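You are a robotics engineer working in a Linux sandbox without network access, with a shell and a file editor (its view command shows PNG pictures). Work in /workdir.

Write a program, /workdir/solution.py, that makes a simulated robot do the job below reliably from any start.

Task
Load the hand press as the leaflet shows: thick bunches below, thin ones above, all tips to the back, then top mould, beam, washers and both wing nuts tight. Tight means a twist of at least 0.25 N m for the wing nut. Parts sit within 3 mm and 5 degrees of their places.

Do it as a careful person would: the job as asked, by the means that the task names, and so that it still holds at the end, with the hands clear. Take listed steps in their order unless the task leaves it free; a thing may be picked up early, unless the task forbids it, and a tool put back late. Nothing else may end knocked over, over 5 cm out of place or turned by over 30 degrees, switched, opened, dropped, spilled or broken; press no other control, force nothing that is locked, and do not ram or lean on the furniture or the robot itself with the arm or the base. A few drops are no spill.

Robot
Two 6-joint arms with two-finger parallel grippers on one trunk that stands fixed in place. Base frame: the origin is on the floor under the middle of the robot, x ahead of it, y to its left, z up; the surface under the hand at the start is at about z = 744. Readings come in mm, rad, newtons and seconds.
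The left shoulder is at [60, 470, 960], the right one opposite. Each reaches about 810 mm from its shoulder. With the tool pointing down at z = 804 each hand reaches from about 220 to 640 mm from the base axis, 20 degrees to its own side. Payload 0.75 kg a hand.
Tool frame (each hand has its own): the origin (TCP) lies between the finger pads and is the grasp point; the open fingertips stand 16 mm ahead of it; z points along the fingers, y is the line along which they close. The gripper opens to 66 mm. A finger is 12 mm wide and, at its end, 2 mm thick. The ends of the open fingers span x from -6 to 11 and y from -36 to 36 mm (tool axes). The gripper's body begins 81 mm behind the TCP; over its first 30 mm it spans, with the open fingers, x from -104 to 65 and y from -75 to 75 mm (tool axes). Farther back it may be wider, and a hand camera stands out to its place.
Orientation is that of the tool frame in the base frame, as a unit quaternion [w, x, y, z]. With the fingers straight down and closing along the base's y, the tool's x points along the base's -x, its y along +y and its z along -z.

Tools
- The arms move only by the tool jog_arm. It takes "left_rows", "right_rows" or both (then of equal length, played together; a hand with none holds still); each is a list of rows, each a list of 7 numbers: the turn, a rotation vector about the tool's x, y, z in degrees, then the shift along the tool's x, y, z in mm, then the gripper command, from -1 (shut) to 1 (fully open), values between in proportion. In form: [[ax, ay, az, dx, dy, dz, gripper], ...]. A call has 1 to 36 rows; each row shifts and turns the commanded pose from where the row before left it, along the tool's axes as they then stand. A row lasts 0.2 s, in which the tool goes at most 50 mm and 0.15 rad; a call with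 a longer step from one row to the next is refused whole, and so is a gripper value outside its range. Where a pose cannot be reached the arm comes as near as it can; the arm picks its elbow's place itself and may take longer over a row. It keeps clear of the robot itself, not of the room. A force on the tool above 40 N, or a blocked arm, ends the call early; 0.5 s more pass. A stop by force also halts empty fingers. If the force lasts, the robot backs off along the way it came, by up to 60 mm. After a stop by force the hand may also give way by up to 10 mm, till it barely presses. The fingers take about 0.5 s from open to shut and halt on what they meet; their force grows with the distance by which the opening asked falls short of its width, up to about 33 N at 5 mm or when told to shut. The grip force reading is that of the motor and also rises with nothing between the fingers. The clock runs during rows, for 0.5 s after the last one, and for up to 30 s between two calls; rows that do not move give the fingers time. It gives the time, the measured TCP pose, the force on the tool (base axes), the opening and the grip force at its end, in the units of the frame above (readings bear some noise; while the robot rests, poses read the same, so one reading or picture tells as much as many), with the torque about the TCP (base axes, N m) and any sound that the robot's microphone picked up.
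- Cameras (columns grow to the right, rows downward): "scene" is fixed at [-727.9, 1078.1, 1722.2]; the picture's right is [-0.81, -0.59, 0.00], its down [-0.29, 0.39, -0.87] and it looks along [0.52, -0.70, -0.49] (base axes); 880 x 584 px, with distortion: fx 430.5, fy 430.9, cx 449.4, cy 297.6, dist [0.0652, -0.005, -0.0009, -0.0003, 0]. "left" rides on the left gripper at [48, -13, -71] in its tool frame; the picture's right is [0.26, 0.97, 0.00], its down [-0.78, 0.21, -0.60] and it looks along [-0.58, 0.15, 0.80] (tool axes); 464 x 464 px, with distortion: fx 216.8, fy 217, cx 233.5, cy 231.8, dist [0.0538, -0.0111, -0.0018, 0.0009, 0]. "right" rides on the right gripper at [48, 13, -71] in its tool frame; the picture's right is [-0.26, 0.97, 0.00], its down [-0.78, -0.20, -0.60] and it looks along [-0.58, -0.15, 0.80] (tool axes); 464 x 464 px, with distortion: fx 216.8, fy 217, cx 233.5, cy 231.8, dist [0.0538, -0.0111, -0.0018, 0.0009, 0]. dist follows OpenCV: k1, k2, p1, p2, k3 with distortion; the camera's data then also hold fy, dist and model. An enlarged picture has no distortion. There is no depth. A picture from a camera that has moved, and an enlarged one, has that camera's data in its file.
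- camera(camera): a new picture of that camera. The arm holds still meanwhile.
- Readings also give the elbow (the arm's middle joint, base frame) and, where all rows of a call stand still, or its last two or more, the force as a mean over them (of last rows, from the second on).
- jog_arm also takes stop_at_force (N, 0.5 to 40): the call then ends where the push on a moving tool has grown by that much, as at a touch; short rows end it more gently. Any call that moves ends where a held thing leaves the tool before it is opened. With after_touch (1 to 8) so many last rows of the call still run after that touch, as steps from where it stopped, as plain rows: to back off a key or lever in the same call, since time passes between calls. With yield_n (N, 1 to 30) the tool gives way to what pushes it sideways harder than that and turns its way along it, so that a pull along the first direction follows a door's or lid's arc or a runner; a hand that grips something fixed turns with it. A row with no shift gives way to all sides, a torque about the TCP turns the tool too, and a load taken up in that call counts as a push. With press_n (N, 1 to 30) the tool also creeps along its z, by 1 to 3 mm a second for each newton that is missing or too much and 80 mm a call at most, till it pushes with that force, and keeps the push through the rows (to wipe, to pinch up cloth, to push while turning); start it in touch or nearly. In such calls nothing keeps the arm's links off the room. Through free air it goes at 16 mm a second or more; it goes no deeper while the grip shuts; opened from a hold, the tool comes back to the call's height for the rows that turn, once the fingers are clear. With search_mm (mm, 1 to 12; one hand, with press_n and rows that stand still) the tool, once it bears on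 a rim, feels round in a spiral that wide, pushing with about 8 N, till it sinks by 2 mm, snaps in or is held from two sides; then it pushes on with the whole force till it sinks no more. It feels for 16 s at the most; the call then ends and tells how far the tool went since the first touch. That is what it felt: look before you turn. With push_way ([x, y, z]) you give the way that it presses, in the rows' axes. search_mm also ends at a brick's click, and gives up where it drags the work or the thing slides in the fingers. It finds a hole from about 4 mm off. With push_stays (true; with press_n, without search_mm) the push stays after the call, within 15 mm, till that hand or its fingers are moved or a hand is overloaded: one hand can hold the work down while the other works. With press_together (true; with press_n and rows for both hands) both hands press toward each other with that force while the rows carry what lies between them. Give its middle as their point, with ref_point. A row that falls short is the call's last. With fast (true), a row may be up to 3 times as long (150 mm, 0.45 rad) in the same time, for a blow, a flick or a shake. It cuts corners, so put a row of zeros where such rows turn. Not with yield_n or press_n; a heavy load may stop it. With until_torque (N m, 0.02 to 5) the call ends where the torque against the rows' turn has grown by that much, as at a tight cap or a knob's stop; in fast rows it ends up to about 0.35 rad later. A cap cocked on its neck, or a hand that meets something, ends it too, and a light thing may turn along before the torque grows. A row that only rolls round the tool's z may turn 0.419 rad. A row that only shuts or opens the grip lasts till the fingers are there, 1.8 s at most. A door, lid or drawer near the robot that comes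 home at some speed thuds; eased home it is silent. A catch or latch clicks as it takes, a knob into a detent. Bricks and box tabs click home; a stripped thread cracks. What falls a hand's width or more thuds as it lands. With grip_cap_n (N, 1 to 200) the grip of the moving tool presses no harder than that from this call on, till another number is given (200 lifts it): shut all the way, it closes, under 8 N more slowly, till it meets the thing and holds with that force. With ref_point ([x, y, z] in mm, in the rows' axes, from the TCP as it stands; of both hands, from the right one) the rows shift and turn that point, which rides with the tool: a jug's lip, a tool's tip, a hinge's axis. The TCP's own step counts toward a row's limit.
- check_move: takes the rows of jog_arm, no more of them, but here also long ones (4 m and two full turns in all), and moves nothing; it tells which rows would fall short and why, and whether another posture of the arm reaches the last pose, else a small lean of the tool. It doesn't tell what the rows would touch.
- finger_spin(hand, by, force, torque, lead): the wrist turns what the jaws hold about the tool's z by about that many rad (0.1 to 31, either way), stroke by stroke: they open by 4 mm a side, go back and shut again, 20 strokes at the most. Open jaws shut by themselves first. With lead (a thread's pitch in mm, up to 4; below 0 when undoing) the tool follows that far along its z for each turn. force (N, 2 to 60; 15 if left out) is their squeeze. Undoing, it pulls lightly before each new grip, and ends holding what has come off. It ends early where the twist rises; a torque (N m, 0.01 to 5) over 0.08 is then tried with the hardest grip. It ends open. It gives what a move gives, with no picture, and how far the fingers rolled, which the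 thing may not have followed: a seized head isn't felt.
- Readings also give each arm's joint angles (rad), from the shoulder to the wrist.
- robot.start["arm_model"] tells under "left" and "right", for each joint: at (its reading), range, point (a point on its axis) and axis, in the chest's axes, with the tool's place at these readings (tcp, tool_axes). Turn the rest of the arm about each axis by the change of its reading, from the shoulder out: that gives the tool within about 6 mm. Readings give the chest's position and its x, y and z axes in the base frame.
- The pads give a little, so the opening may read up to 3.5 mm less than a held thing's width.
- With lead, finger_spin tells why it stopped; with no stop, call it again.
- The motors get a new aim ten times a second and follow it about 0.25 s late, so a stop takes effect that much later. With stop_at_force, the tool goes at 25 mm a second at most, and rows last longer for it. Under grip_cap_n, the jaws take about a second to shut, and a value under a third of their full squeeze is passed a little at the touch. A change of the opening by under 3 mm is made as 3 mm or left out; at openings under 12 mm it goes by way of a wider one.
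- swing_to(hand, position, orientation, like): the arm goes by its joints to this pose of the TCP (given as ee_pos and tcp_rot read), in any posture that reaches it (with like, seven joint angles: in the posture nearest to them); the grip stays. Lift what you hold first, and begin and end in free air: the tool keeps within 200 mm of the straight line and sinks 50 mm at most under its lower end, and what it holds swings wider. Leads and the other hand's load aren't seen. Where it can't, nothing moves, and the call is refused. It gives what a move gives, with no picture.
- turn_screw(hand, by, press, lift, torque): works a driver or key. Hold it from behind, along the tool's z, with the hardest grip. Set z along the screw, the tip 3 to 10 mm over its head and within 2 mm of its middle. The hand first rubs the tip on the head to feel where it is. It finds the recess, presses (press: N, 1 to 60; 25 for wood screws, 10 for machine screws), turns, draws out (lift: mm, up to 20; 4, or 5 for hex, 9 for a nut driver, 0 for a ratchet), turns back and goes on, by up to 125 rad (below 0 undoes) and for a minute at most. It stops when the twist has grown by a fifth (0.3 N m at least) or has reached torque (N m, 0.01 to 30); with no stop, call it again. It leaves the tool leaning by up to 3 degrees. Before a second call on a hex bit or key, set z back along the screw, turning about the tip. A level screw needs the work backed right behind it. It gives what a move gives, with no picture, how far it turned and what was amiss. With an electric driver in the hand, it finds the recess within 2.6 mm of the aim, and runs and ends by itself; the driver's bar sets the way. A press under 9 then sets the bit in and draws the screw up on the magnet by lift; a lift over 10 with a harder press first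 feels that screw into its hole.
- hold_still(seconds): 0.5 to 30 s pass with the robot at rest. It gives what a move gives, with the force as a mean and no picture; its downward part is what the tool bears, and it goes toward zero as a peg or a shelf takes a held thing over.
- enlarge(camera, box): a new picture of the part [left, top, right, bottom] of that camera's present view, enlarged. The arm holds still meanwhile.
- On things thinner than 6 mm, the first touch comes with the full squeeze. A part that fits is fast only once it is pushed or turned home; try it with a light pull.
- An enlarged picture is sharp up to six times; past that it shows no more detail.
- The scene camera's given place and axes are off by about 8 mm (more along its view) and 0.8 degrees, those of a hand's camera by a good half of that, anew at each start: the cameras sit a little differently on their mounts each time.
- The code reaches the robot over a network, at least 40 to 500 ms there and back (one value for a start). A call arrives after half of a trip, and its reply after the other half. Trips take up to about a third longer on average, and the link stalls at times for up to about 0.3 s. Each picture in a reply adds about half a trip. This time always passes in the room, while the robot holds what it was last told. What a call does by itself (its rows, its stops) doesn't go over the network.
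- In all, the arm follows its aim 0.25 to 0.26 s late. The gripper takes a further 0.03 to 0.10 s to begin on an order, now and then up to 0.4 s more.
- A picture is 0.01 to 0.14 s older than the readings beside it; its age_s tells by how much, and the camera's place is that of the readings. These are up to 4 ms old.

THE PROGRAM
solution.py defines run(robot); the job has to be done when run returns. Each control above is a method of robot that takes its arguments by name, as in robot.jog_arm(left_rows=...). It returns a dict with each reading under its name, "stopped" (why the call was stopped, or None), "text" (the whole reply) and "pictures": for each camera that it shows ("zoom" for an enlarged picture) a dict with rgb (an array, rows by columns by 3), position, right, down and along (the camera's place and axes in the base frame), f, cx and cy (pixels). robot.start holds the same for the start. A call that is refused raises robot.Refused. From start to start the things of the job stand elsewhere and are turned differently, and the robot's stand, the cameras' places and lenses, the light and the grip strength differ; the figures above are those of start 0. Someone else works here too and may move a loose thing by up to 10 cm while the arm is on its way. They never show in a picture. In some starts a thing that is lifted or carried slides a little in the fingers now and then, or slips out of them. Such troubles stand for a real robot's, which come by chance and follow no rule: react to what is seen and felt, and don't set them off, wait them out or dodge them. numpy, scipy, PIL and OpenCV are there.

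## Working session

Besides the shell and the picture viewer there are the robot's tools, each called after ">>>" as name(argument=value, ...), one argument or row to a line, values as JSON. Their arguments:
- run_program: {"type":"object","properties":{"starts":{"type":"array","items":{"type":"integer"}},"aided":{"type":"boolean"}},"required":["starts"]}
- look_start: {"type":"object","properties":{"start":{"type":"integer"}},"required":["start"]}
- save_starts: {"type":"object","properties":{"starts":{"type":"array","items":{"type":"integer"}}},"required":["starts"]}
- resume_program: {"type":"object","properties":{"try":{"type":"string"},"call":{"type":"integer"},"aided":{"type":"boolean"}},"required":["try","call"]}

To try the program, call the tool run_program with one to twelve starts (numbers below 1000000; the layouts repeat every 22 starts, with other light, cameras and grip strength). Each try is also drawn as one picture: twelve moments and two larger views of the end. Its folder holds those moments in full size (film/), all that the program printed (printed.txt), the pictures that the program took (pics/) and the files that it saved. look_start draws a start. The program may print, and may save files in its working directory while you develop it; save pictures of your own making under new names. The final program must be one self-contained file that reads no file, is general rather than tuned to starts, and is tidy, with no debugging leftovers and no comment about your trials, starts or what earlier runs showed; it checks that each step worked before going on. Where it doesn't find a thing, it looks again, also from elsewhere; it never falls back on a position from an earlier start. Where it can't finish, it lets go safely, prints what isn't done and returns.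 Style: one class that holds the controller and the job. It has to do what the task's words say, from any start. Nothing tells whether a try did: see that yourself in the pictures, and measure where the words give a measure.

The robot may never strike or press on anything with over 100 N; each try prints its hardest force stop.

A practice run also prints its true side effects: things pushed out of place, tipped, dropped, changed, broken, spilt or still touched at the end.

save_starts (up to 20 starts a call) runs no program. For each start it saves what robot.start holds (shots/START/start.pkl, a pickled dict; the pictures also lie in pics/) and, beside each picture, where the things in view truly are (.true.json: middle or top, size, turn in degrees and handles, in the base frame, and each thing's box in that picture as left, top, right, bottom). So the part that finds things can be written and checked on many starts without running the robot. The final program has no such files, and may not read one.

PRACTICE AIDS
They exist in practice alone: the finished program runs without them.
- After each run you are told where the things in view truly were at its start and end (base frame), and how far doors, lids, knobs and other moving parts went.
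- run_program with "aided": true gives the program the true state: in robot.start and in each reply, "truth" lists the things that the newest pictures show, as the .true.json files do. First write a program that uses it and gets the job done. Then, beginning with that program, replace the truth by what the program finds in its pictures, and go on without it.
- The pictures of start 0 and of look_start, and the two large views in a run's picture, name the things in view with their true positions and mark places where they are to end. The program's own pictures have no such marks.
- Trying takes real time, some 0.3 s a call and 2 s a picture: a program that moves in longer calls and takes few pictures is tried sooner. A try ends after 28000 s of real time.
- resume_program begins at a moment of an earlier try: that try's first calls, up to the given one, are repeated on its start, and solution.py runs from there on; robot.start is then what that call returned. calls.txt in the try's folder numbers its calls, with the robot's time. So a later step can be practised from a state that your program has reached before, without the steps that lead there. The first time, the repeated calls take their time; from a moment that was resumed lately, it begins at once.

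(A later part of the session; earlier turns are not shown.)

```bash
cd /workdir/dev; cat parts/07_shapes* parts/20_view* parts/45_find*; cat s2.py
```

```text
# A thing's edges are samples, each a row of: point, tangent, the wall that hangs from the edge,
# and a radius (for the outline of a round body, whose point lies on its axis).


def polygon(corners, height, wall, spacing=10.0):
    """The edges of a level face. Counter-clockwise for a solid, clockwise for a hollow."""
    corners, rows = np.array(corners, float), []
    for a, b in zip(corners, np.roll(corners, -1, 0)):
        count = max(1, int(norm(b - a) / spacing))
        rows += [[*(a + (b - a) * (k + 1) / (count + 1)), height, *unit(b - a), 0, 0, 0, -wall, 0]
                 for k in range(count)]
    return np.array(rows)


def rectangle(x, half_x, half_y, height, wall):
    return polygon([[x - half_x, -half_y], [x + half_x, -half_y], [x + half_x, half_y],
                    [x - half_x, half_y]], height, wall)


def circle(x, radius, height, wall, count=12):
    """The rim of a level disc or, with a negative radius, of a hole."""
    return np.array([[x + abs(radius) * np.cos(a), radius * np.sin(a), height, -np.sin(a),
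                      np.sign(radius) * np.cos(a), 0, 0, 0, -wall, 0]
                     for a in np.arange(count) * 2 * np.pi / count])


def flanks(x, heights, radii):
    """Both outlines of an upright round body."""
    radii = np.broadcast_to(radii, len(heights))
    return np.array([[x, 0, z, 0, 0, side, 0, 0, 0, r] for z, r in zip(heights, radii)
                     for side in (1, -1)])


def eared_board(ear, height):
    half = np.array([[-111, -75], [111, -75], [111, -20], [ear, -20], [ear, 20], [111, 20]])
    return polygon([*half, *-half], height, height)


def holes(height):
    return np.vstack([circle(x, -5.5, height, height) for x in ROD_X])


def grooves(half, height):
    return np.vstack([polygon([[x - half, -66], [x - half, 43], [x - 0.86 * half, 52], [x - 3, 66],
                               [x + 3, 66], [x + 0.86 * half, 52], [x + half, 43], [x + half, -66]],
                              height, 12) for x in GROOVE_X])


def wings():
    """The outlines of both faces of a wing nut's wings."""
    upright = rot_x(np.pi / 2)
    right, left = np.array(WING), np.array(WING[::-1]) * [-1, 1]
    face = np.vstack([polygon(corners, 1.75, 3.5, 2.5) for corners in (right, left)])
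    face = face[np.abs(face[:, 0]) > 11]
    return np.vstack([face @ block_diag(*[turn.T] * 3, 1) for turn in (upright, rot_z(np.pi) @ upright)])


def solid(corners, planes=None):
    """A convex solid: its corners, the planes of its faces, and the box round it."""
    corners = np.array(corners, float)
    if planes is None:
        planes = np.unique(ConvexHull(corners).equations.round(5), axis=0)
    return Record(corners=corners, planes=planes, bounds=np.concatenate([corners.min(0), -corners.max(0)]))


def placed(solids, pose):
    back = inverse(pose)
    return [solid(apply(pose, s.corners), s.planes @ back) for s in solids]


def distance(body, points):
    """How far points lie outside a solid; a little less than that near its edges."""
    return (body.planes[:, :3] @ np.atleast_2d(points).T + body.planes[:, 3:]).max(0)


def block(low, high):
    return solid(list(product(*zip(low, high))))


def box(x, half_x, half_y, top):
    return block((x - half_x, -half_y, 0), (x + half_x, half_y, top))


def lathe(x, profile, count=12):
    """An upright round solid, from its heights and radii."""
    return solid([[x + r * np.cos(a), r * np.sin(a), z] for z, r in profile
                  for a in np.arange(count) * 2 * np.pi / count])


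def skin(solids, spacing):
    """Points that cover the faces of some solids."""
    points = []
    for body in solids:
        points.append(body.corners)
        for triangle in body.corners[ConvexHull(body.corners).simplices]:
            count = int(2 * norm(np.ptp(triangle, axis=0)) / spacing) + 1
            shares = [(i, j, count - i - j) for i in range(count + 1) for j in range(count + 1 - i)]
            points.append(np.array(shares) @ triangle / count)
    points = np.vstack(points)
    return points[np.unique(points // spacing, axis=0, return_index=True)[1]]


def ridges(solids, spacing):
    """Points along the edges of some solids."""
    points = []
    for body in solids:
        faces = np.abs(body.corners @ body.planes[:, :3].T + body.planes[:, 3]) < 0.01
        points += [np.linspace(a, b, 2 + int(norm(b - a) / spacing))[1:-1]
                   for (a, at_a), (b, at_b) in combinations(zip(body.corners, faces), 2) if np.sum(at_a & at_b) > 1]
    return np.vstack(points)


# The gripper in the tool's frame: the finger on the +y side when shut, and the body behind it.
FINGER = solid([[x, y, z] for z, xs, ys in [(16, (-1, 10), (0, 2.5)), (-52, (-25, 25), (7, 28)),
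                                            (-75, (-25, 24), (9, 31))] for x in xs for y in ys])
PALM = [block((-22, -75, -112), (22, 75, -78)), block((-104, -22, -135), (-22, 22, -88)),
        block((22, -28, -112), (65, 28, -78)), block((-35, -38, -235), (35, 38, -112))]
FINGER_SKIN = np.vstack([skin([FINGER], 9), ridges([FINGER], 4), *(p for p in skin([FINGER], 3) if p[2] > 2)])
PALM_SKIN = np.vstack([skin(PALM[:3], 14), ridges(PALM[:3], 5), skin(PALM[3:], 30)])
PAD = np.array([(x, 0, 16 - back) for back in np.arange(0, 45, 0.5) for x in np.arange(-15, 20, 0.5)
                if -1 - 0.3 * back <= x <= 10 + 0.2 * back])
FOREARM_SOLID = block((-40, -40, -40), (40, 40, FOREARM))
PLATFORM = block((-200, -612, 745), (172, 612, 848))


def pinches(yaws, low, face, width, wide, place=(0, 0), cost=0.0, sink=0.0, most=63, step=7,
            rest=np.eye(4), firm=True, lifts=True):
    """Holds at every lean, as poses of the tool in a thing's frame.

    The fingers close across `place`, along y turned by each yaw, from `wide` to `width`. They
    reach down to the height `low` and touch the thing between the two heights of `face`. Their
    last `sink` mm go into a hollow or press on the ground. All this is for the thing at `rest`.
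    Only a `firm` hold will do for putting the thing into the press; one that never `lifts` is for towing.
    """
    holds = []
    for lean in np.radians(np.arange(-most, most + 1, step)):
        turn = rot_y(-lean) @ DOWN
        pad = PAD @ turn.T
        rise = low - pad[:, 2].min()
        touch = pad[(pad[:, 2] + rise >= face[0]) & (pad[:, 2] + rise <= face[1])]
        tool = frame((-touch[:, 0].mean(), 0, rise), turn)
        holds += [Record(pose=inverse(rest) @ frame((*place, 0)) @ about @ tool, width=width, wide=wide,
                         sink=sink, cost=cost + lean ** 2, firm=firm, lifts=lifts) for about in turns(Z, yaws)]
    return holds


def turns(axis, degrees):
    return np.array([frame(rotation=rot(axis * angle)) for angle in np.radians(degrees)])


def shape(edges, solids, spacing=9.0, holds=(), holes=(), **traits):
    """A kind of thing. Its traits are these:

    twins: the turns that leave it looking the same
    loose, slide: how far it may be off where it lies, and in the fingers
    weight, squeeze, drop: its weight and the grip on it (N), and how far it may fall into its place
    tilts: the tilts at which it can be laid down
    patches: the coloured rectangles that a large thing shows from above
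    colour, tint, spot: a small thing's colour, the mix of red, green and blue that brings it out,
        and its radius and half length
    matt: whether only its outline shows
    rests, lies_on: the poses in which a small thing may be found, and what it may lie on
    """
    usual = dict(twins=[np.eye(4)], loose=(4, 4, 1, 0.005, 0.005, 0.02), slide=(3, 0.7, 2, 0.02, 0.1, 0.02),
                 drop=0, tilts=(0,), matt=False)
    holds = [hold for hold in holds
             if min(distance(body, apply(hold.pose, PALM_SKIN)).min() for body in solids) > 5]
    points = skin(solids, spacing)
    return Record(edges=np.vstack(edges), solids=solids, skin=points, holds=holds, holes=np.outer(holes, X),
                  middle=(points.min(0) + points.max(0)) / 2, size=norm(np.ptp(points, axis=0)) / 2,
                  **{**usual, **traits})


def bunch(radius, colour, tint):
    """A bunch about its middle, with its tip towards +y."""
    heights, laid = np.r_[-60:38:6, 40:64:2.5], rot_x(-np.pi / 2)
    profile = np.array([(-65, 1), (34, 1), (42, 0.92), (50, 0.75), (58, 0.5), (65, 0.2)]) * (1, radius)
    edges = np.vstack([flanks(0, heights, np.interp(heights, *zip(*profile))),
                       circle(0, -radius, -65, -100, 24), circle(0, 0.2 * radius, 65, 10, 8)])
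    holds = [hold for y in (0, -17, 17, -34, 34, 43, -50)
             for hold in pinches((90, -90), -4.5, (-1, 1), 2 * radius, 2 * radius + 8, (0, y), abs(y / 17) ** 3)]
    holds += pinches((90, -90), -1.5, (-1, 1), 2 * radius, 2 * radius + 8, cost=60, sink=2)
    return shape([edges @ block_diag(*[laid.T] * 3, 1)], placed([lathe(0, profile)], frame(rotation=laid)), 5, holds,
                 twins=turns(Y, range(0, 360, 10)), loose=(4, 4, 3, 0.07, 0.07, 0.06), weight=0.2, squeeze=5, drop=10,
                 colour=colour, tint=tint, spot=(radius, 63), matt=True, rests=frame(radius * Z) @ turns(Z, (0, 180)),
                 lies_on=("rack", "board", "press", "middle mould"))


MAT, PALE, ORANGE = (75, 73, 71), (230, 218, 180), (220, 175, 125)
BROWN, RED, GREEN, WHITE = (130, 88, 68), (175, 60, 58), (58, 90, 72), (215, 212, 208)
WING = [(9, 2), (16, 4.2), (25, 14.5), (24.8, 20), (21.5, 24), (15.5, 23.3), (8, 12)]
ON_EDGE = turns(X, (27.8, -27.8)) @ frame(-10 * Z)
ACROSS = [frame(((foot + tip) / 2, 0, 8), rot_z((foot - tip) / 120))
          for foot in (-19, 0, 19) for tip in (-26, -13, 0, 13, 26) if foot or tip]
ON_SIDE = frame((0, 10, 19), rot_x(np.pi / 2))
LYING = frame((0, 12, 10.5), rot_x(1.93))

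# A nut on its rod is gripped across its body or, to turn it a little farther, by its nearer wing.
NUT_GRIPS = pinches([0], 2, (10, 20), 19, OPEN, most=70, step=2)
WING_GRIPS = [Record(pose=frame((-13.5 * np.sign(lean), 0, 13), pointing(0, lean, 0)) @ frame((-4.5, 0, -16)),
                     cost=lean ** 2) for lean in np.radians(np.r_[-70:-29:2, 30:71:2])]

SHAPES = {
    "leaflet": shape(
        [rectangle(0, 218, 155, 0, 1) @ block_diag(*[rot_x(-np.pi / 3)] * 3, 1) + np.r_[0, 17.5, 134, [0] * 7]],
        [solid([[x, y, z] for x in (-218, 218) for y, z in ((-60, 0), (95, 270), (160, 0))])], 40,
        patches=[(0, 218, 60, WHITE)]),
    "rack": shape([rectangle(0, 109, 70, 8, 8)],
                  [box(0, 109, 70, 8), *(block((-106, y - 4, 0), (106, y + 4, 15)) for y in (-34, 34))], 20,
                  patches=[(0, 109, 70, PALE)]),
    "board": shape([rectangle(0, 125, 30, 8, 8)], [box(0, 125, 30, 8)], 20, patches=[(0, 125, 30, PALE)]),
    "press": shape(
        [rectangle(0, 111, 75, 36, 24), grooves(10.75, 36),
         *(flanks(x, np.arange(40, 101, 5), 5) for x in ROD_X), *(circle(x, 4, ROD_TOP, 3, 20) for x in ROD_X)],
        [box(0, 162, 85, 12), box(0, 111, 75, 36),
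         *(lathe(x, [(0, 5), (ROD_TOP - 3, 5), (ROD_TOP, 4)]) for x in ROD_X)],
        patches=[(0, 162, 85, GREEN), (0, 111, 75, PALE)]),
    "middle mould": shape(
        [eared_board(172, 26), holes(26), grooves(8.7, 26)], [box(0, 111, 75, 26), box(0, 172, 20, 26)],
        holds=pinches((90, -90), 18, (19, 23), 17.2, 32, sink=10)
        + [hold for x in GROOVE_X[1:5]
           for hold in pinches((90, -90), 18, (19, 23), 52.2, OPEN, (x, 0), abs(x) / 2, 10)],
        holes=ROD_X, weight=4.7, squeeze=200, patches=[(0, 172, 20, ORANGE), (0, 111, 75, ORANGE)]),
    "top mould": shape(
        [eared_board(150, 18), holes(18), *(rectangle(x, 12.7, 67.5, 34, 16) for x in RIB_X)],
        [box(0, 111, 75, 18), box(0, 150, 20, 18), *(box(x, 12.7, 67.5, 34) for x in RIB_X)],
        holds=[hold for x, y in ((0, 0), (0, -25), (0, 25), (-85, 0), (85, 0))
               for hold in pinches((90, -90), 21, (21, 34), 25.5, 42, (x, y), abs(x) / 4 + abs(y) / 8)]
        + [hold for place in product(RIB_X, (-55, 55))
           for hold in pinches((90, -90), 21, (21, 34), 25.5, 42, place, 50, firm=False, lifts=False)]
        + [hold for x in (-135, 135)
           for hold in pinches((0, 180), 5, (5, 18), 40, 56, (x, 0), 50, firm=False, lifts=False)],
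        holes=ROD_X, weight=4.7, squeeze=200,
        patches=[(0, 150, 20, PALE), (0, 111, 75, PALE), *((x, 12.7, 67.5, BROWN) for x in RIB_X)]),
    "beam": shape(
        [rectangle(0, 150, 19, 20, 20), holes(20)], [box(0, 150, 19, 20)],
        holds=[hold for x in range(-90, 91, 10)
               for hold in pinches([0], 5, (0, 20), 38, 54, (x, 0), abs(x) / 25 + (x / 65) ** 10)]
        + [hold for x, rest in product((-50, -40, -30, 30, 40, 50), ON_EDGE)
           for hold in pinches([0], -7, (-1, 1), 43, 57, (x, 0), 6, most=35, rest=rest)]
        + [hold for x in (-40, 0, 40)
           for hold in pinches((0, 180), 26, (26, 38), 20, 50, (x, 0), abs(x) / 9, most=42, rest=ON_SIDE, firm=False)],
        holes=ROD_X, twins=turns(Z, (0, 180)), weight=1.5, squeeze=200, drop=6, tilts=(0, 0.92),
        patches=[(0, 150, 19, RED)]),
    "beam on its side": shape([rectangle(0, 150, 10, 38, 38)], [box(0, 150, 10, 38)]),
    "washer": shape(
        [circle(0, 15, 2.5, 2.5, 32), circle(0, -5.3, 2.5, 2.5, 16)], [lathe(0, [(0, 15), (2.5, 15)], 16)], 4,
        holds=pinches([0], -3, (-1, 2), 29, 40, sink=4, most=49), holes=[0], twins=turns(Z, range(0, 360, 10)),
        loose=(4, 4, 3, 0.03, 0.03, 0.001), slide=(2, 0.5, 2, 0.02, 0.3, 0.02), weight=0.1, squeeze=200,
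        colour=(222, 216, 212), tint=(-3, -3, 7), spot=(15, 15), matt=True,
        rests=[frame(), frame(8 * Z)], lies_on=(*LAYERS, "rack", "board")),
    "wing nut": shape(
        [wings(), circle(0, 8.5, 12, 12, 20), circle(0, -5, 12, 12, 16), circle(0, -10.5, 0, -12, 20),
         circle(0, 5, 0, -12, 16), flanks(0, [2, 4, 6, 8, 10], [10.2, 9.8, 9.5, 9.2, 8.8])],
        [lathe(0, [(0, 10.5), (12, 8.5)], 16),
         *(solid([[side * x, y, z] for x, z in WING for y in (-2, 2)]) for side in (1, -1))], 4,
        holds=pinches([0], 2.5, (2, 12), 20, 34) + pinches([90], 11, (14.5, 20), 50, 62, cost=15, firm=False)
        + [hold for dip in (0, -5, 5) for hold in pinches(
            (90, -90), -2 - abs(dip), (1 - abs(dip), 5), 50, 62, (0, -4), 20 + abs(dip), 5, 49,
            rest=frame(rotation=rot_y(dip / 25)) @ LYING, firm=False)],
        holes=[0], twins=turns(Z, (0, 180)), loose=(4, 4, 4, 0.2, 0.2, 0.15), weight=0.3, squeeze=200,
        tilts=(0, 0.45, 1.93), colour=(122, 96, 52), tint=(-4, 9, -5), spot=(10, 27),
        rests=[turn @ rest for turn in turns(Z, (68, 90, 112, -79, -101)) for rest in (
            frame(), frame(rotation=rot_x(0.45)), frame(rotation=rot_y(0.35)), LYING)],
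        lies_on=(*LAYERS, "rack", "board", "washer")),
    "thick bunch": bunch(10.0, (102, 75, 55), (5, -5, 0)),
    "thin bunch": bunch(8.0, (173, 133, 77), (0, 3.5, -3.5)),
}

    # ------------------------------------------------------------------ pictures

    @staticmethod
< truncated lines 274-312 >
...hand), np.vstack([points + margin * way for way in (X, -X, Y, -Y, Z, -Z)]))
        low, high = pixels.min(0), pixels.max(0)
        size = max((high - low).max(), PICTURE / 6)
        if size > 0.8 * PICTURE:
            return self.look(hand)
        corner = np.clip((low + high - size) / 2, 0, PICTURE - size)
        reply = self.call("enlarge", camera=hand, box=[int(v) for v in (*corner, *(corner + size))])
        return self.make_view(hand, reply["pictures"]["zoom"])

    @staticmethod
    def project(view, points):
        """The pixels at which points show. Those behind the camera land far outside."""
        local = (np.asarray(points, float) - view.pose[:3, 3]) @ view.pose[:3, :3]
        flat = local[..., :2] / np.maximum(local[..., 2:], 0.05 * norm(local)[..., None] + 1e-6)
        return PressLoader.distort(view, flat) * view.focal + view.centre

    @staticmethod
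    def distort(view, flat):
        k1, k2, p1, p2, _ = view.dist
        x, y = np.moveaxis(np.clip(flat, -1.5, 1.5), -1, 0)
        r2 = np.minimum(x * x + y * y, 2.5)
        return flat * (1 + k1 * r2 + k2 * r2 * r2)[..., None] + np.stack(
            [2 * p1 * x * y + p2 * (r2 + 2 * x * x), 2 * p2 * x * y + p1 * (r2 + 2 * y * y)], -1)

    def undistort(self, view, pixels):
        flat = seen = (np.asarray(pixels, float) - view.centre) / view.focal
        for _ in range(6):
            flat = flat + seen - self.distort(view, flat)
        return flat

    def rays(self, view, pixels):
        flat = self.undistort(view, pixels)
        return unit(flat @ view.pose[:3, :2].T + view.pose[:3, 2])

    def outline(self, view, points):
        """The outline of a convex solid in a view."""
        return cv2.convexHull(np.round(self.project(view, points)).astype(np.int32))

    def past_fingers(self, view):
        """The mask of the pixels that the hand's own fingers leave free."""
        free = np.ones(view.rgb.shape[:2], np.uint8)
        for finger in self.hand_solids(view.pose @ inverse(self.mount(view.hand)), view.opening)[:2]:
            cv2.fillConvexPoly(free, self.outline(view, finger.corners), 0)
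        return cv2.erode(free, np.ones((5, 5), np.uint8), iterations=1 + round(2 * view.blur ** 2),
                         borderValue=0)

    # ------------------------------------------------------------------ finding things

    def top_view(self, views, places):
        """The colours of a grid of places in the views that are nearest to them."""
        tones, weights = 1e-6 * tone(MAT), 1e-6
        for view in views:
            pixels = self.project(view, places)
            weight = (sample(view.free, pixels, cv2.INTER_NEAREST)
                      * (300 / norm(places - view.pose[:3, 3])) ** 10)[..., None]
            tones, weights = tones + weight * tone(sample(view.rgb, pixels)), weights + weight
        return np.float32(np.exp(tones / weights) - 8)

    @staticmethod
    def match_patches(shape, places, colours, foot):
        """The pose at which a flat thing's coloured patches best match a top view."""
        step = places[0, 1, 0] - places[0, 0, 0]
        reach = int((np.hypot(*shape.patches[0][1:3]) + 20) / step)
        window = step * grid((-reach,) * 2, (reach + 1,) * 2, 1, 0)[..., :2]
        grey = colours.mean(2, keepdims=True)
        padded = cv2.copyMakeBorder(colours - 0.6 * grey, *[reach] * 4, cv2.BORDER_REPLICATE)
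        padded += np.random.default_rng(0).normal(0, 4, padded.shape).astype(np.float32)
        found, upright = [], shape is SHAPES["leaflet"]
        for yaw in np.radians(np.arange(-120, -56, 4) if upright else np.arange(-180, 0, 4)):
            local = window @ rot_z(yaw)[:2, :2]
            model, mask = np.full((*window.shape[:2], 3), MAT, np.float32), np.zeros(window.shape[:2], bool)
            for x, half_x, half_y, colour in shape.patches:
                outside = (np.abs(local - (x, 0)) - (half_x, half_y)).max(2)
                model += np.clip(0.5 - outside / step, 0, 1)[..., None] * (colour - model)
                mask |= outside < 16
            if upright:
                mask &= local[..., 1] < 0
            model -= 0.6 * model.mean(2, keepdims=True)
            scores = cv2.matchTemplate(padded, model, cv2.TM_CCOEFF_NORMED, mask=mask.astype(np.uint8))
            _, score, _, (column, row) = cv2.minMaxLoc(scores)
            found.append((score, frame([*places[row, column, :2], foot], rot_z(yaw))))
        return max(found, key=lambda f: f[0])[1]

    def ground(self, places, things, margin=0):
        """The height of the table, or of the highest of these things, at each place."""
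        heights = np.full(places.shape[:-1], self.table)
        for thing in things:
            flat = inverse(level(thing.pose, 0))
            local = apply(flat, places)[..., :2]
            for body in placed(thing.shape.solids, flat @ thing.pose):
                low, high = body.corners.min(0), body.corners.max(0)
                under = np.all((local > low[:2] - margin) & (local < high[:2] + margin), -1)
                heights[under] = np.maximum(heights[under], high[2])
        return heights

    def grounded(self, shape, pose):
        """The pose, raised out of the table if it has been measured too low."""
        return moved(pose, max(self.table - np.percentile(apply(pose, shape.skin)[:, 2], 5), 0) * Z)

    def resting(self, thing, pose, below):
        """The pose in which a thing comes to lie on the things below it."""
        flat, points = level(pose, self.table), thing.shape.skin
        rises = self.ground(apply(flat, points), below) - self.table - points[:, 2]
        faces = ConvexHull([*np.c_[points[:, :2], rises], -100 * Z]).equations
        face = max(faces[faces[:, 2] > 0.3], key=lambda face: face[3] / face[2])
        return flat @ frame(-face[3] / face[2] * Z, rot(np.cross(Z, face[:3]) * (1, thing.kind in LAYERS, 0)))

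    def of_kind(self, *kinds):
        return [thing for thing in self.things if thing.kind in kinds]

    def on_bench(self, places, margin=0):
        """Which places lie over the bench to which the press is bolted."""
        return np.all(np.abs(apply(inverse(self.press.pose), places)[..., :2]) + margin < BENCH, -1)

    def bench_grid(self, step, middle=np.zeros(3), span=np.inf):
        """A grid just over the bench, or over its part round a place."""
        corners = apply(self.press.pose, box(0, *BENCH, 1).corners)
        return grid(np.maximum(corners.min(0) - 30, middle - span), np.minimum(corners.max(0) + 30, middle + span),
                    step, self.table + 10)

    def find_flat(self, thing, views, places, foot=0.0):
        """Finds a large flat thing that lies this high over the table. What stands higher is painted out first."""
        others = [other for other in self.of_kind(*FLAT) if other is not thing]
        colours = self.top_view(views, places + foot * Z)
        colours[self.ground(places, others, 4) > self.table + foot + 1] = MAT
        pose = self.match_patches(thing.shape, places, colours, self.table + foot)
        return self.best_fit(thing, [pose], views, leeway(ROUGH), 20)

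    def find_fallen(self, thing, views, places):
        """The pose of a large flat thing that may lie on others or lean on them. A mould may seem a groove off."""
        others = [other for other in self.things if other is not thing]
        stack = self.ground(self.press.middle[None], [other for other in self.of_kind(*LAYERS) if other.done])[0]

        def best_near(poses):
            rests = [self.resting(thing, pose, below)
                     for pose in poses for below in (others, set(others) - {self.press})]
            poses += [self.best_fit(thing, [pose], self.nearest_views(views, pose[:3, 3]), 1.5 * leeway(ASKEW), 20).pose
                      for pose in rests]
            return max(poses, key=lambda pose: self.fit(thing, pose, views, leeway(ROUGH) / 9, [1]).merit)

        best = best_near([self.find_flat(thing, views, places + 12 * Z, foot).pose
                          for foot in (0, 20, stack - self.table)])
        return best_near([best @ frame(along * X) for along in (0, -GROOVE, GROOVE)])

    @staticmethod
    def spots(shape, places, colours, open_, count):
        """The level poses at which a top view best shows a blot of a small thing's size and tint."""
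        step, (radius, half) = places[0, 1, 0] - places[0, 0, 0], shape.spot
        reach, tint = int((half + 10) / step), tone(colours) @ np.float32(shape.tint)
        window = step * grid((-reach,) * 2, (reach + 1,) * 2, 1, 0)[..., :2]
        yaws, scores = np.radians(np.arange(0, 180, 5 if half > radius else 180)), []
        for yaw in yaws:
            local = window @ rot_z(yaw)[:2, :2]
            outside = norm(np.maximum(np.abs(local) - (0, half - radius), 0)) - radius
            quarters = [np.all(local * signs >= 0, 2) for signs in product((1, -1), repeat=2)]
            parts = [(quarter & (outside < -1), quarter & (outside > 1) & (outside < 8)) for quarter in quarters]
            contrasts = [cv2.filter2D(tint, -1, inner / inner.sum() - ring / ring.sum()) for inner, ring in parts]
            scores.append((np.mean(contrasts, 0) + np.min(contrasts, 0)) / 2)
        best, turn, found = np.max(scores, 0) * open_, yaws[np.argmax(scores, 0)], []
        while len(found) < count and best.max() > 0.15:
            cell = np.unravel_index(best.argmax(), best.shape)
            pose = frame(places[cell], rot_z(turn[cell]))
            found.append((best[cell], pose))
            best[np.all(np.abs(apply(inverse(pose), places)[..., :2]) < (1.7 * radius, half + 10), 2)] = 0
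        return found

    def nearest_views(self, views, place, count=5):
        """The views that show a place largest."""
        showing = [view for view in views
                   if sample(view.free, self.project(view, [[place]]), cv2.INTER_NEAREST).any()]
        return sorted(showing, key=lambda view: norm(view.pose[:3, 3] - place) / view.focal[0])[:count]

    def likeness(self, thing, pose, views):
        """How well, from 0 to 1, the colour that views show at a pose suits a thing."""
        points = apply(pose, 0.8 * thing.shape.skin + 0.2 * thing.shape.middle)
        pixels = [self.project(view, [points]) for view in views]
        colours = [sample(view.rgb, at)[sample(view.free, at) > 0] for view, at in zip(views, pixels)]
        return alike(tone(np.vstack([*colours, MAT])).mean(0), thing.shape)

    def find_small(self, thing, views, places, count, overhang=-6):
        """Fits of a small thing to its likeliest spots that no other thing takes up, the best first.

        With an overhang, the thing may lean on what it lies on or jut out that far from it.
        The bench's rim looks like a bunch, but for going on beyond its ends.
        """
        shape, fits, others = thing.shape, [], [other for other in self.things if other is not thing]
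        below = [other for other in others if other.kind in shape.lies_on]
        beside = [other for other in others if other not in below]
        places = np.dstack([places[..., :2], self.ground(places, below, overhang) + 9])
        colours = self.top_view(views, places)
        open_ = (self.on_bench(places) * (self.ground(places, beside, shape.spot[0] - 4) == self.table)
                 * cv2.dilate(alike(tone(colours), shape), np.ones((9, 9))))
        thing.screens = self.obstacles([thing, *self.of_kind("rack", "board")])
        for score, spot in self.spots(shape, places, colours, open_, count + 12):
            near, heights = self.nearest_views(views, spot[:3, 3]), self.ground(apply(spot, shape.skin), below)
            if not near or sum(fit.worth > min(0.24, 0.25 * score) for fit in fits) >= count:
                continue
            spot = level(spot, np.minimum(heights, np.median(heights) + 12).mean())
            guesses = list(spot @ shape.rests)
            if overhang > 0 and thing.kind in BUNCHES:
                guesses = [self.resting(thing, guess @ frame(along * Y), below)
                           for guess in guesses for along in (-15, 0, 15)]
            if overhang > 0 and thing.kind == "wing nut" and len(fits) < 2:
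                foot = np.r_[spot[:2, 3], self.ground(spot[None, :3, 3], below)]
                guesses += self.tumbled(thing, foot, near[:3])
            fit = self.best_fit(thing, guesses, near, leeway(shape.loose, spot))
            own, *beyond = (self.likeness(thing, fit.pose @ frame(along * Y), near) for along in (0, -125, 125))
            fit.worth = (score * fit.share * fit.met / len(shape.edges) / len(near)
                         * (own - 0.4 * sum(beyond) * (thing.kind in BUNCHES) * ~self.on_bench(spot[:3, 3], 45)))
            fit.pose = self.grounded(shape, fit.pose)
            fits = self.distinct(thing, sorted([*fits, fit], key=lambda fit: -fit.worth))
        return fits

    def tumbled(self, thing, place, views):
        """The likeliest poses of a small thing that may lie any way up on a place."""
        poses = [frame(place + up * Z, turn) @ frame(-thing.shape.middle)
                 for up in (10, 18) for turn in Rotation.random(160, up).as_matrix()]
        for count in (12, 4):
            fits = [self.best_fit(thing, [pose], views, leeway(thing.shape.loose)) for pose in poses]
            poses = [fit.pose for fit in sorted(fits, key=lambda fit: -fit.met)[:count]]
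        return poses

    def distinct(self, thing, fits):
        """The fits that are neither another known thing nor the same as an earlier fit."""
        taken, kept = [other.middle for other in self.of_kind(*SMALL) if other is not thing], []
        for fit in fits:
            if all(distance(thing.shape.solids[0], apply(inverse(fit.pose), place))[0] > 3 for place in taken):
                taken.append(apply(fit.pose, thing.shape.middle))
                kept.append(fit)
        return kept
from off import *
def cases(sel=lambda o:True,name='seat'):
    for f in 'AB':
        for o in pickle.load(open(f'/tmp/{name}{f}.pkl','rb')):
            if not sel(o): continue
            d=PressLoader.__new__(PressLoader); d.__dict__.update(o['D']); unpack(d)
            V=[d.prepare(Record(**{**vars(v),'rgb':cv2.imdecode(v.rgb,1)})) for v in o['views']]
            yield o,d,d.things[o['i']],V
if __name__=='__main__':
    R=[]
    for o,d,th,V in cases():
        r=dict(run=o['run'],n=o['n'],ok=o['ok'],kind=th.kind,line=o['line'],v=[])
        for v in V:
            d.anchor(v)
            ys=np.arange(-55,51,5.0)
            P=apply(level(th.pose,th.pose[2,3]),np.array([[(x,y,0) for y in ys] for x in (-17.5,-3,0,3,17.5)]))
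            px=d.project(v,P); free=sample(v.free,px,cv2.INTER_NEAREST)>0
            free&=~d.hidden(P.reshape(-1,3),v.pose[:3,3],v.blockers).reshape(free.shape)
            r['v'].append((tone(sample(cv2.blur(v.rgb,(5,5)),px)),free,apply(inverse(level(th.pose,th.pose[2,3])),v.pose[:3,3])))
        R.append(r)
    pickle.dump(R,open('/tmp/seatR.pkl','wb'))
```

```bash
cd /workdir/dev; cat parts/00_head* parts/40_fit*; sed -n 1,50p parts/20_view*; grep -n "def tone\|def sample\|def alike" -A7 parts/05_util*; ls -t *.py | head -8; ls -la /tmp/seat?.pkl /tmp/insp?.pkl; nproc
```

```text
"""Loads a cigar hand press with two camera-guided arms.

Lengths are in mm and angles in rad. A pose is a 4 x 4 matrix in the base frame.
"""
from collections import Counter
from functools import cache
from itertools import combinations, islice, product
from types import SimpleNamespace as Record

import cv2
import numpy as np
from scipy.linalg import block_diag
from scipy.sparse import coo_matrix
from scipy.sparse.csgraph import connected_components, dijkstra
from scipy.spatial import ConvexHull, QhullError
from scipy.spatial.transform import Rotation

HANDS = ("left", "right")
SIDE = {"left": 1, "right": -1}
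OTHER = {"left": "right", "right": "left"}
X, Y, Z = np.eye(3)
DOWN = np.diag([-1.0, 1.0, -1.0])

# The arm: link lengths, and each joint's stiffness, sag per mm of lever, and friction band.
JOINTS = [0, 1, 3, 4, 5, 6]
UPPER_ARM = np.array([59.55, 0.0, 300.0])
FOREARM = 300.0
WRIST = 199.744
STIFFNESS = 1e3 * np.array([43, 265, 227, 78, 37, 10.4])
SAG = 1e-5 * np.array([0, 4.3, 3.1, 9, 2.7, 0])
SLACK = 1e-3 * np.array([1.8, 2.0, 6.8, 1.7, 2.7, 1.7])
SPARE = np.array([0.03, 0.004, 0.03, 0.03, 0.02, 0.03])
ARM_WEIGHT = 15.0
SHOULDER_TORQUE = 10900.0
OPEN = 66.0
PICTURE = 464

# What is calibrated for each arm, with its likely size: joint offsets (6), the camera's shift
# and turn on its mount (6), and the shift and tilt of the arm's base (5).
ARM_SPREAD = np.array([0.02, 0.01, 0.01, 0.06, 0.03, 0.05] + [4.0] * 3 + [0.008] * 3
                      + [4.0] * 3 + [0.005] * 2)
VIEW_SPREAD = np.array([0.3] * 3 + [0.001] * 3)
RANGE_SPREAD = 0.012

ROUGH = (6, 6, 8, 0.005, 0.005, 0.03)
ASKEW = (5, 5, 5, 0.06, 0.06, 0.03)
THREADED = (1, 1, 5, 0.025, 0.025, 0.006)
PERCHED = (1.5, 1.5, 4, 0.15, 0.15, 0.2)

# The press and its parts, in their own axes: x from rod to rod, y to the back, z up from the foot.
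LAYERS = ("middle mould", "press", "top mould", "beam")
FLAT = (*LAYERS, "leaflet", "board", "rack")
BUNCHES = ("thick bunch", "thin bunch")
SMALL = {"thin bunch": 6, "thick bunch": 6, "washer": 2, "wing nut": 2}
HOVER = 36.0
REGRASP = 14.0
CRAMP = 4.5
BITE = 2.0
BENCH = (625, 316)
REACH = ((120, -760), (900, 800))
HUBS = ((380, 0), (430, 330), (330, -80))
PATIENCE = 9
TOLERANCE = 3.0
USUAL_TABLE = 740.0
ROD_X = (-131.0, 131.0)
ROD_TOP = 131.0
ROD_STEP = 104.0
RODS = np.array([(x, 0, z) for x in ROD_X for z in np.arange(ROD_TOP - 5, 30, -6)])
NUT_SEAT = 118.5
TIGHT = 0.95
LEAD = 1.5 / (2 * np.pi)
RIB_X = (-85.0, 0.0, 85.0)
GROOVE = 35.0
GROOVE_X = GROOVE * (np.arange(6) - 2.5)

# The leaflet's steps: what goes in, at which places along the press, and at what height.
STEPS = [("thick bunch", GROOVE_X, 35.5), ("middle mould", [0], 36), ("thin bunch", GROOVE_X, 61.5),
         ("top mould", [0], 62), ("beam", [0], 96), ("washer", ROD_X, 116), ("wing nut", ROD_X, 127.5)]

# Where the left hand looks round from; the right hand mirrors it. Place, heading, lean and roll.
SURVEY = [(430, 170, 1000, -25, 40, 165), (400, 200, 985, -30, 15, 95), (330, 330, 1000, -20, 0, 20),
          (380, 470, 985, 0, 15, -70), (480, 520, 1000, 0, 36, -165), (620, 450, 975, -10, 55, -150),
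          (470, 330, 975, -70, 65, -160), (330, 380, 990, 40, 50, -120), (330, 400, 1000, -20, 30, 135),
          (540, 330, 1000, -10, 50, 160)]

# Forces and torques, a row each, that shake a part over the step below the rods' threads.
SHAKE = (np.sin(np.outer(np.linspace(0, 2 * np.pi, 36), (3, 2, 0, 0, 0, 4))) * (4, 4, 0, 0, 0, 350)
         - (0, 0, 3, 0, 0, 0))

PARKED = np.array([-0.1, -0.3, 2.0, 0, 1.3, 0])


    # ------------------------------------------------------------------ fitting edges

    @staticmethod
    def hidden(points, eye, solids):
        """Which points are hidden from the eye by one of the solids."""
        hidden = np.zeros(len(points), bool)
        for body in solids:
            near = points @ body.planes[:, :3].T + body.planes[:, 3] + 0.4
            far = body.planes[:, :3] @ eye + body.planes[:, 3] + 0.4
            doubtful = ~np.any((near > 0) & (far > 0), 1)
            if doubtful.any():
                near = near[doubtful]
                share = near / (near - far + 1e-9)
                hidden[doubtful] |= np.where(near > 0, share, 0).max(1) < np.where(far > 0, share, 1).min(1)
        return hidden

    def shown_edges(self, view, thing, pose):
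        """The edge samples that a view can show: their places, pixels and outward normals."""
        edges = thing.shape.edges
        points = apply(pose, edges[:, :3])
        along, walls = edges[:, 3:6] @ pose[:3, :3].T, edges[:, 6:9] @ pose[:3, :3].T
        to_eye = view.pose[:3, 3] - points
        points = points + edges[:, 9:] * unit(np.cross(along, to_eye))
        pixels = self.project(view, points)
        normals = unit(self.project(view, points + 0.1 * along) - pixels)[:, ::-1] * [-1, 1]
        face = np.sum(to_eye * walls, 1) <= 0
        wall = np.sum(to_eye * np.cross(walls, along), 1) > 0
        width = np.abs(np.sum((self.project(view, points + walls) - pixels) * normals, 1))
        normals[~face] *= -1
        shown = (face ^ wall) | (face & wall & (width > 3.5 * view.blur) & (not thing.matt))
        shown &= sample(view.free, pixels[None], cv2.INTER_NEAREST)[0] > 0
        shown[shown] = ~self.hidden(points[shown], view.pose[:3, 3], view.blockers
                                    + placed(thing.shape.solids, pose) + thing.screens)
        return points[shown], pixels[shown], normals[shown]

    def probe(self, view, thing, pose, reach):
        """The picture's contrast across each shown edge, and how the edge moves with the pose."""
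        points, pixels, normals = self.shown_edges(view, thing, pose)
        if len(points) < 6:
            return None
        scale = view.focal[0] / np.median((points - view.pose[:3, 3]) @ view.pose[:3, 2])
        span = max(2 * view.blur, reach * scale)
        steps = np.arange(-span - 3 * view.blur, span + 3.1 * view.blur, 0.5 * view.blur)
        line = pixels[:, None] + steps[:, None] * normals[:, None]
        aside = 2 * view.blur * normals[:, None, ::-1] * [-1, 1]
        profile = np.abs(sum(sample(view.light, line + k * aside, cv2.INTER_CUBIC) for k in (-1, 0, 1))) / 3
        shade = 128 * profile / np.sqrt(profile.mean(1, keepdims=True) + 0.01)
        change, trust = shade[:, 6:-3] - shade[:, 3:-6], sample(view.free, line[:, 4:-5]).astype(float)
        if thing.matt:
            tint = np.log(profile + 0.001) @ thing.shape.tint / 2
            inner, outer, own = tint[:, :-9], tint[:, 9:], np.percentile(tint[:, steps < 0], 80)
            trust *= np.clip((inner - outer) / 0.35, 0, 1) * np.clip(2 - (own - inner) / 0.35, 0, 1)
            change = 3 * change - 2 * change.mean(2, keepdims=True)
        shifts = self.project(view, points[:, None] + 0.1 * np.eye(3)) - pixels[:, None]
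        slopes = 10 * np.sum(shifts * normals[:, None], 2)
        return Record(rise=norm(change), trust=trust, steps=(steps[9:] + steps[:-9]) / 2, span=span, scale=scale,
                      slopes=np.hstack([slopes, np.cross(points - pose[:3, 3], slopes)]))

    @staticmethod
    def nearest_edges(probe):
        """How far from each sample the picture has an edge, and whether it has one."""
        rise, steps, inner, trust = probe.rise, probe.steps, probe.rise[:, 1:-1], probe.trust[:, 1:-1]
        peaks = (inner >= rise[:, :-2]) & (inner >= rise[:, 2:]) & (inner > 9) & (trust > 0.3)
        best = 1 + np.argmax(peaks * trust * np.sqrt(inner) * np.exp(-(steps[1:-1] / probe.span) ** 2 / 2), 1)
        before, top, after = (rise[np.arange(len(best)), best + k] for k in (-1, 0, 1))
        fine = (steps[1] - steps[0]) / 2 * (before - after) / np.minimum(before - 2 * top + after, -1e-3)
        return np.where(peaks.any(1), steps[best] + fine, 0), peaks.any(1)

    def search(self, thing, pose, views, spread, reach=20):
        """The step from a rough pose, in units of its spread, after which most edges meet contrast."""
        probes = [probe for view in views if (probe := self.probe(view, thing, pose, reach))]
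        if not probes:
            return np.zeros(6)
        steps, dice = np.linspace(-reach, reach, 81), np.random.default_rng(0)
        merit = np.array([np.interp(steps * p.scale, p.steps, row) for p in probes
                          for row in p.trust / (1 + (25 / (p.rise + 1e-3)) ** 2)])
        chosen = dice.permutation(len(merit))[:600]
        merit, slopes = merit[chosen], np.vstack([p.slopes / p.scale for p in probes])[chosen] @ spread * 40 / reach
        best = np.zeros((1, 6))
        for share in (1, 0.5, 0.25, 0.12, 0.06):
            tries = dice.normal(best[dice.integers(len(best), size=700)], share)
            soft = cv2.GaussianBlur(merit, (0, 1), 3 * share) - 0.5 * cv2.GaussianBlur(merit, (0, 1), 10)
            columns = np.clip(tries @ slopes.T + 40.5, 0, 80).astype(int)
            best = tries[np.argsort(-soft[np.arange(len(soft)), columns].sum(1))[:15]]
        return best[0]

    def edge_terms(self, view, thing, pose, reach):
        """The normal equations that one view gives for a thing's pose, and how many edges it met."""
        probe = self.probe(view, thing, pose, reach)
        if not probe:
            return Record(stiff=np.zeros((6, 6)), pull=np.zeros(6), met=0, shown=0)
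        miss, found = self.nearest_edges(probe)
        weight = found / (1 + (2.5 * miss / probe.span) ** 2) / (0.5 + 0.2 * probe.scale) ** 2
        return Record(stiff=probe.slopes.T * weight @ probe.slopes, pull=probe.slopes.T * weight @ miss,
                      met=np.sum(found & (np.abs(miss) < probe.span / 2)), shown=len(miss))

    def fit(self, thing, pose, views, spread, reaches=(3, 2, 1, 1), first=np.zeros(6)):
        """Moves a pose till a thing's edges lie on those in the views.

        `spread` says how far the pose may be off. The result holds the pose, the share of the
        shown edges that were met, their number, and a merit by which fits compare.
        """
        state = np.r_[first, np.zeros(6 * len(views))]
        for reach in reaches:
            stiff, pull, met, shown = np.eye(len(state)), -state, 0, 0
            for k, view in enumerate(views):
                link = spread @ np.eye(6, len(state))
                ray = pose[:3, 3] - view.pose[:3, 3]
                link[:, 6 * k + 6:6 * k + 12] = lever(ray) * VIEW_SPREAD
                link[:3, 6 * k + 6:6 * k + 9] += RANGE_SPREAD * np.outer(ray, unit(ray))
                terms = self.edge_terms(view, thing, moved(pose, *np.split(link @ state, 2)), reach)
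                stiff, pull = stiff + link.T @ terms.stiff @ link, pull + link.T @ terms.pull
                met, shown = met + terms.met, shown + terms.shown
            state += np.linalg.solve(stiff, pull)
        return Record(pose=moved(pose, *np.split(spread @ state[:6], 2)), share=met / max(shown, 1), met=met,
                      merit=met - 2 * (shown - met))

    def anchor(self, view):
        """Lines a view up on the press and what is stacked on it."""
        spread, start, state = 4 * VIEW_SPREAD, view.pose, np.zeros(6)
        stack = [thing for thing in self.of_kind(*LAYERS) if thing.done]
        for thing in stack:
            thing.screens = self.obstacles([thing])
        for reach in (3, 2, 1, 1):
            stiff, pull = np.diag(spread ** -2), -state / spread ** 2
            for thing in stack:
                terms = self.edge_terms(view, thing, thing.pose, reach)
                link = -lever(thing.pose[:3, 3] - start[:3, 3])
                stiff, pull = stiff + link.T @ terms.stiff @ link, pull + link.T @ terms.pull
            state += np.linalg.solve(stiff, pull)
            view.pose = moved(start, *np.split(state, 2))

    def best_fit(self, thing, poses, views, spread, reach=12):
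        """The best fit at or near any of some rough poses."""
        starts = [(poses[0], np.zeros(6)), *((pose, self.search(thing, pose, views, spread, reach)) for pose in poses)]
        fits = [self.fit(thing, pose, views, spread, first=first) for pose, first in starts]
        return max(fits, key=lambda fit: fit.merit)
    # ------------------------------------------------------------------ pictures

    @staticmethod
    def stated_pose(picture):
        axes = np.column_stack([picture["right"], picture["down"], picture["along"]])
        return frame(picture["position"], Rotation.from_matrix(axes).as_matrix())

    @staticmethod
    def optics(picture):
        return Record(focal=np.array([picture["f"], picture.get("fy", picture["f"])]),
                      centre=np.array([picture["cx"], picture["cy"]]) - 0.5,
                      dist=np.array(picture.get("dist", np.zeros(5)), float))

    def make_view(self, hand, picture):
        """A picture together with the joint readings and the true camera pose that go with it."""
        arm = self.arms[hand]
        pose, points, axes = self.chain(hand, arm.q)
        slopes = np.vstack([np.cross(axes, pose[:3, 3] - points).T, 200 * axes.T])
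        drift = gap(pose, self.stated_pose(picture) @ inverse(arm.mount)) * np.repeat([1, 200], 3)
        q = arm.q + np.linalg.solve(slopes.T @ slopes + 900 * np.eye(6), slopes.T @ drift)
        view = Record(hand=hand, q=q, rgb=np.ascontiguousarray(picture["rgb"], np.uint8),
                      opening=self.opening(hand), pose=self.tool_at(hand, q) @ self.mount(hand),
                      blockers=[PLATFORM, *self.arm_solids(OTHER[hand])], **vars(self.optics(picture)))
        return self.prepare(view)

    def prepare(self, view):
        view.blur = max(1.0, np.sqrt(view.focal[0] / 400))
        view.light = cv2.GaussianBlur((view.rgb / np.float32(255)) ** 2, (0, 0), 0.8 * view.blur)
        view.free, view.play = self.past_fingers(view), np.zeros(6)
        return view

    def look(self, hand):
        return self.make_view(hand, self.call("camera", camera=hand)["pictures"][hand])


    def lens(self, hand):
        """A hand's camera as it stands now, without a picture."""
        return Record(**vars(self.arms[hand].lens), pose=self.tool(hand) @ self.mount(hand))

    def zoom(self, hand, points, margin):
        """An enlarged picture that holds these points with a margin."""
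        pixels = self.project(self.lens(hand), np.vstack([points + margin * way for way in (X, -X, Y, -Y, Z, -Z)]))
        low, high = pixels.min(0), pixels.max(0)
        size = max((high - low).max(), PICTURE / 6)
        if size > 0.8 * PICTURE:
            return self.look(hand)
        corner = np.clip((low + high - size) / 2, 0, PICTURE - size)
        reply = self.call("enlarge", camera=hand, box=[int(v) for v in (*corner, *(corner + size))])
        return self.make_view(hand, reply["pictures"]["zoom"])

123:def sample(image, pixels, mode=cv2.INTER_LINEAR):
124-    return cv2.remap(image, np.asarray(pixels, np.float32), None, mode)
125-
126-
127:def tone(colours):
128-    return np.log(np.add(colours, 8, dtype=np.float32))
129-
130-
131:def alike(tones, shape):
132-    """How near, from 0 to 1, tones are to a shape's colour. Hue counts more than warmth or brightness."""
133-    odds = (tones - tone(shape.colour)) @ np.array([[-16, 32, -16], [6, 0, -6], [0, 4, 0]]).T
134-    return np.exp(-np.sum(odds ** 2, -1) / (10 if shape.matt else 25))
135-
136-
137-def pointing(bearing, lean, roll):
138-    """The tool pointing down, leaned out towards a bearing, and rolled about itself."""
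s11.py
s10.py
s9.py
s2.py
s8.py
q3.py
t17.py
e2.py
-rw-r--r-- 1 agent agent  43317468 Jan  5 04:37 /tmp/inspA.pkl
-rw-r--r-- 1 agent agent  34517516 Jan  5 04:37 /tmp/inspB.pkl
-rw-r--r-- 1 agent agent 174610755 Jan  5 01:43 /tmp/seatA.pkl
-rw-r--r-- 1 agent agent 182710172 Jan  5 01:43 /tmp/seatB.pkl
-rw-r--r-- 1 agent agent   2958868 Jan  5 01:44 /tmp/seatR.pkl
2
```

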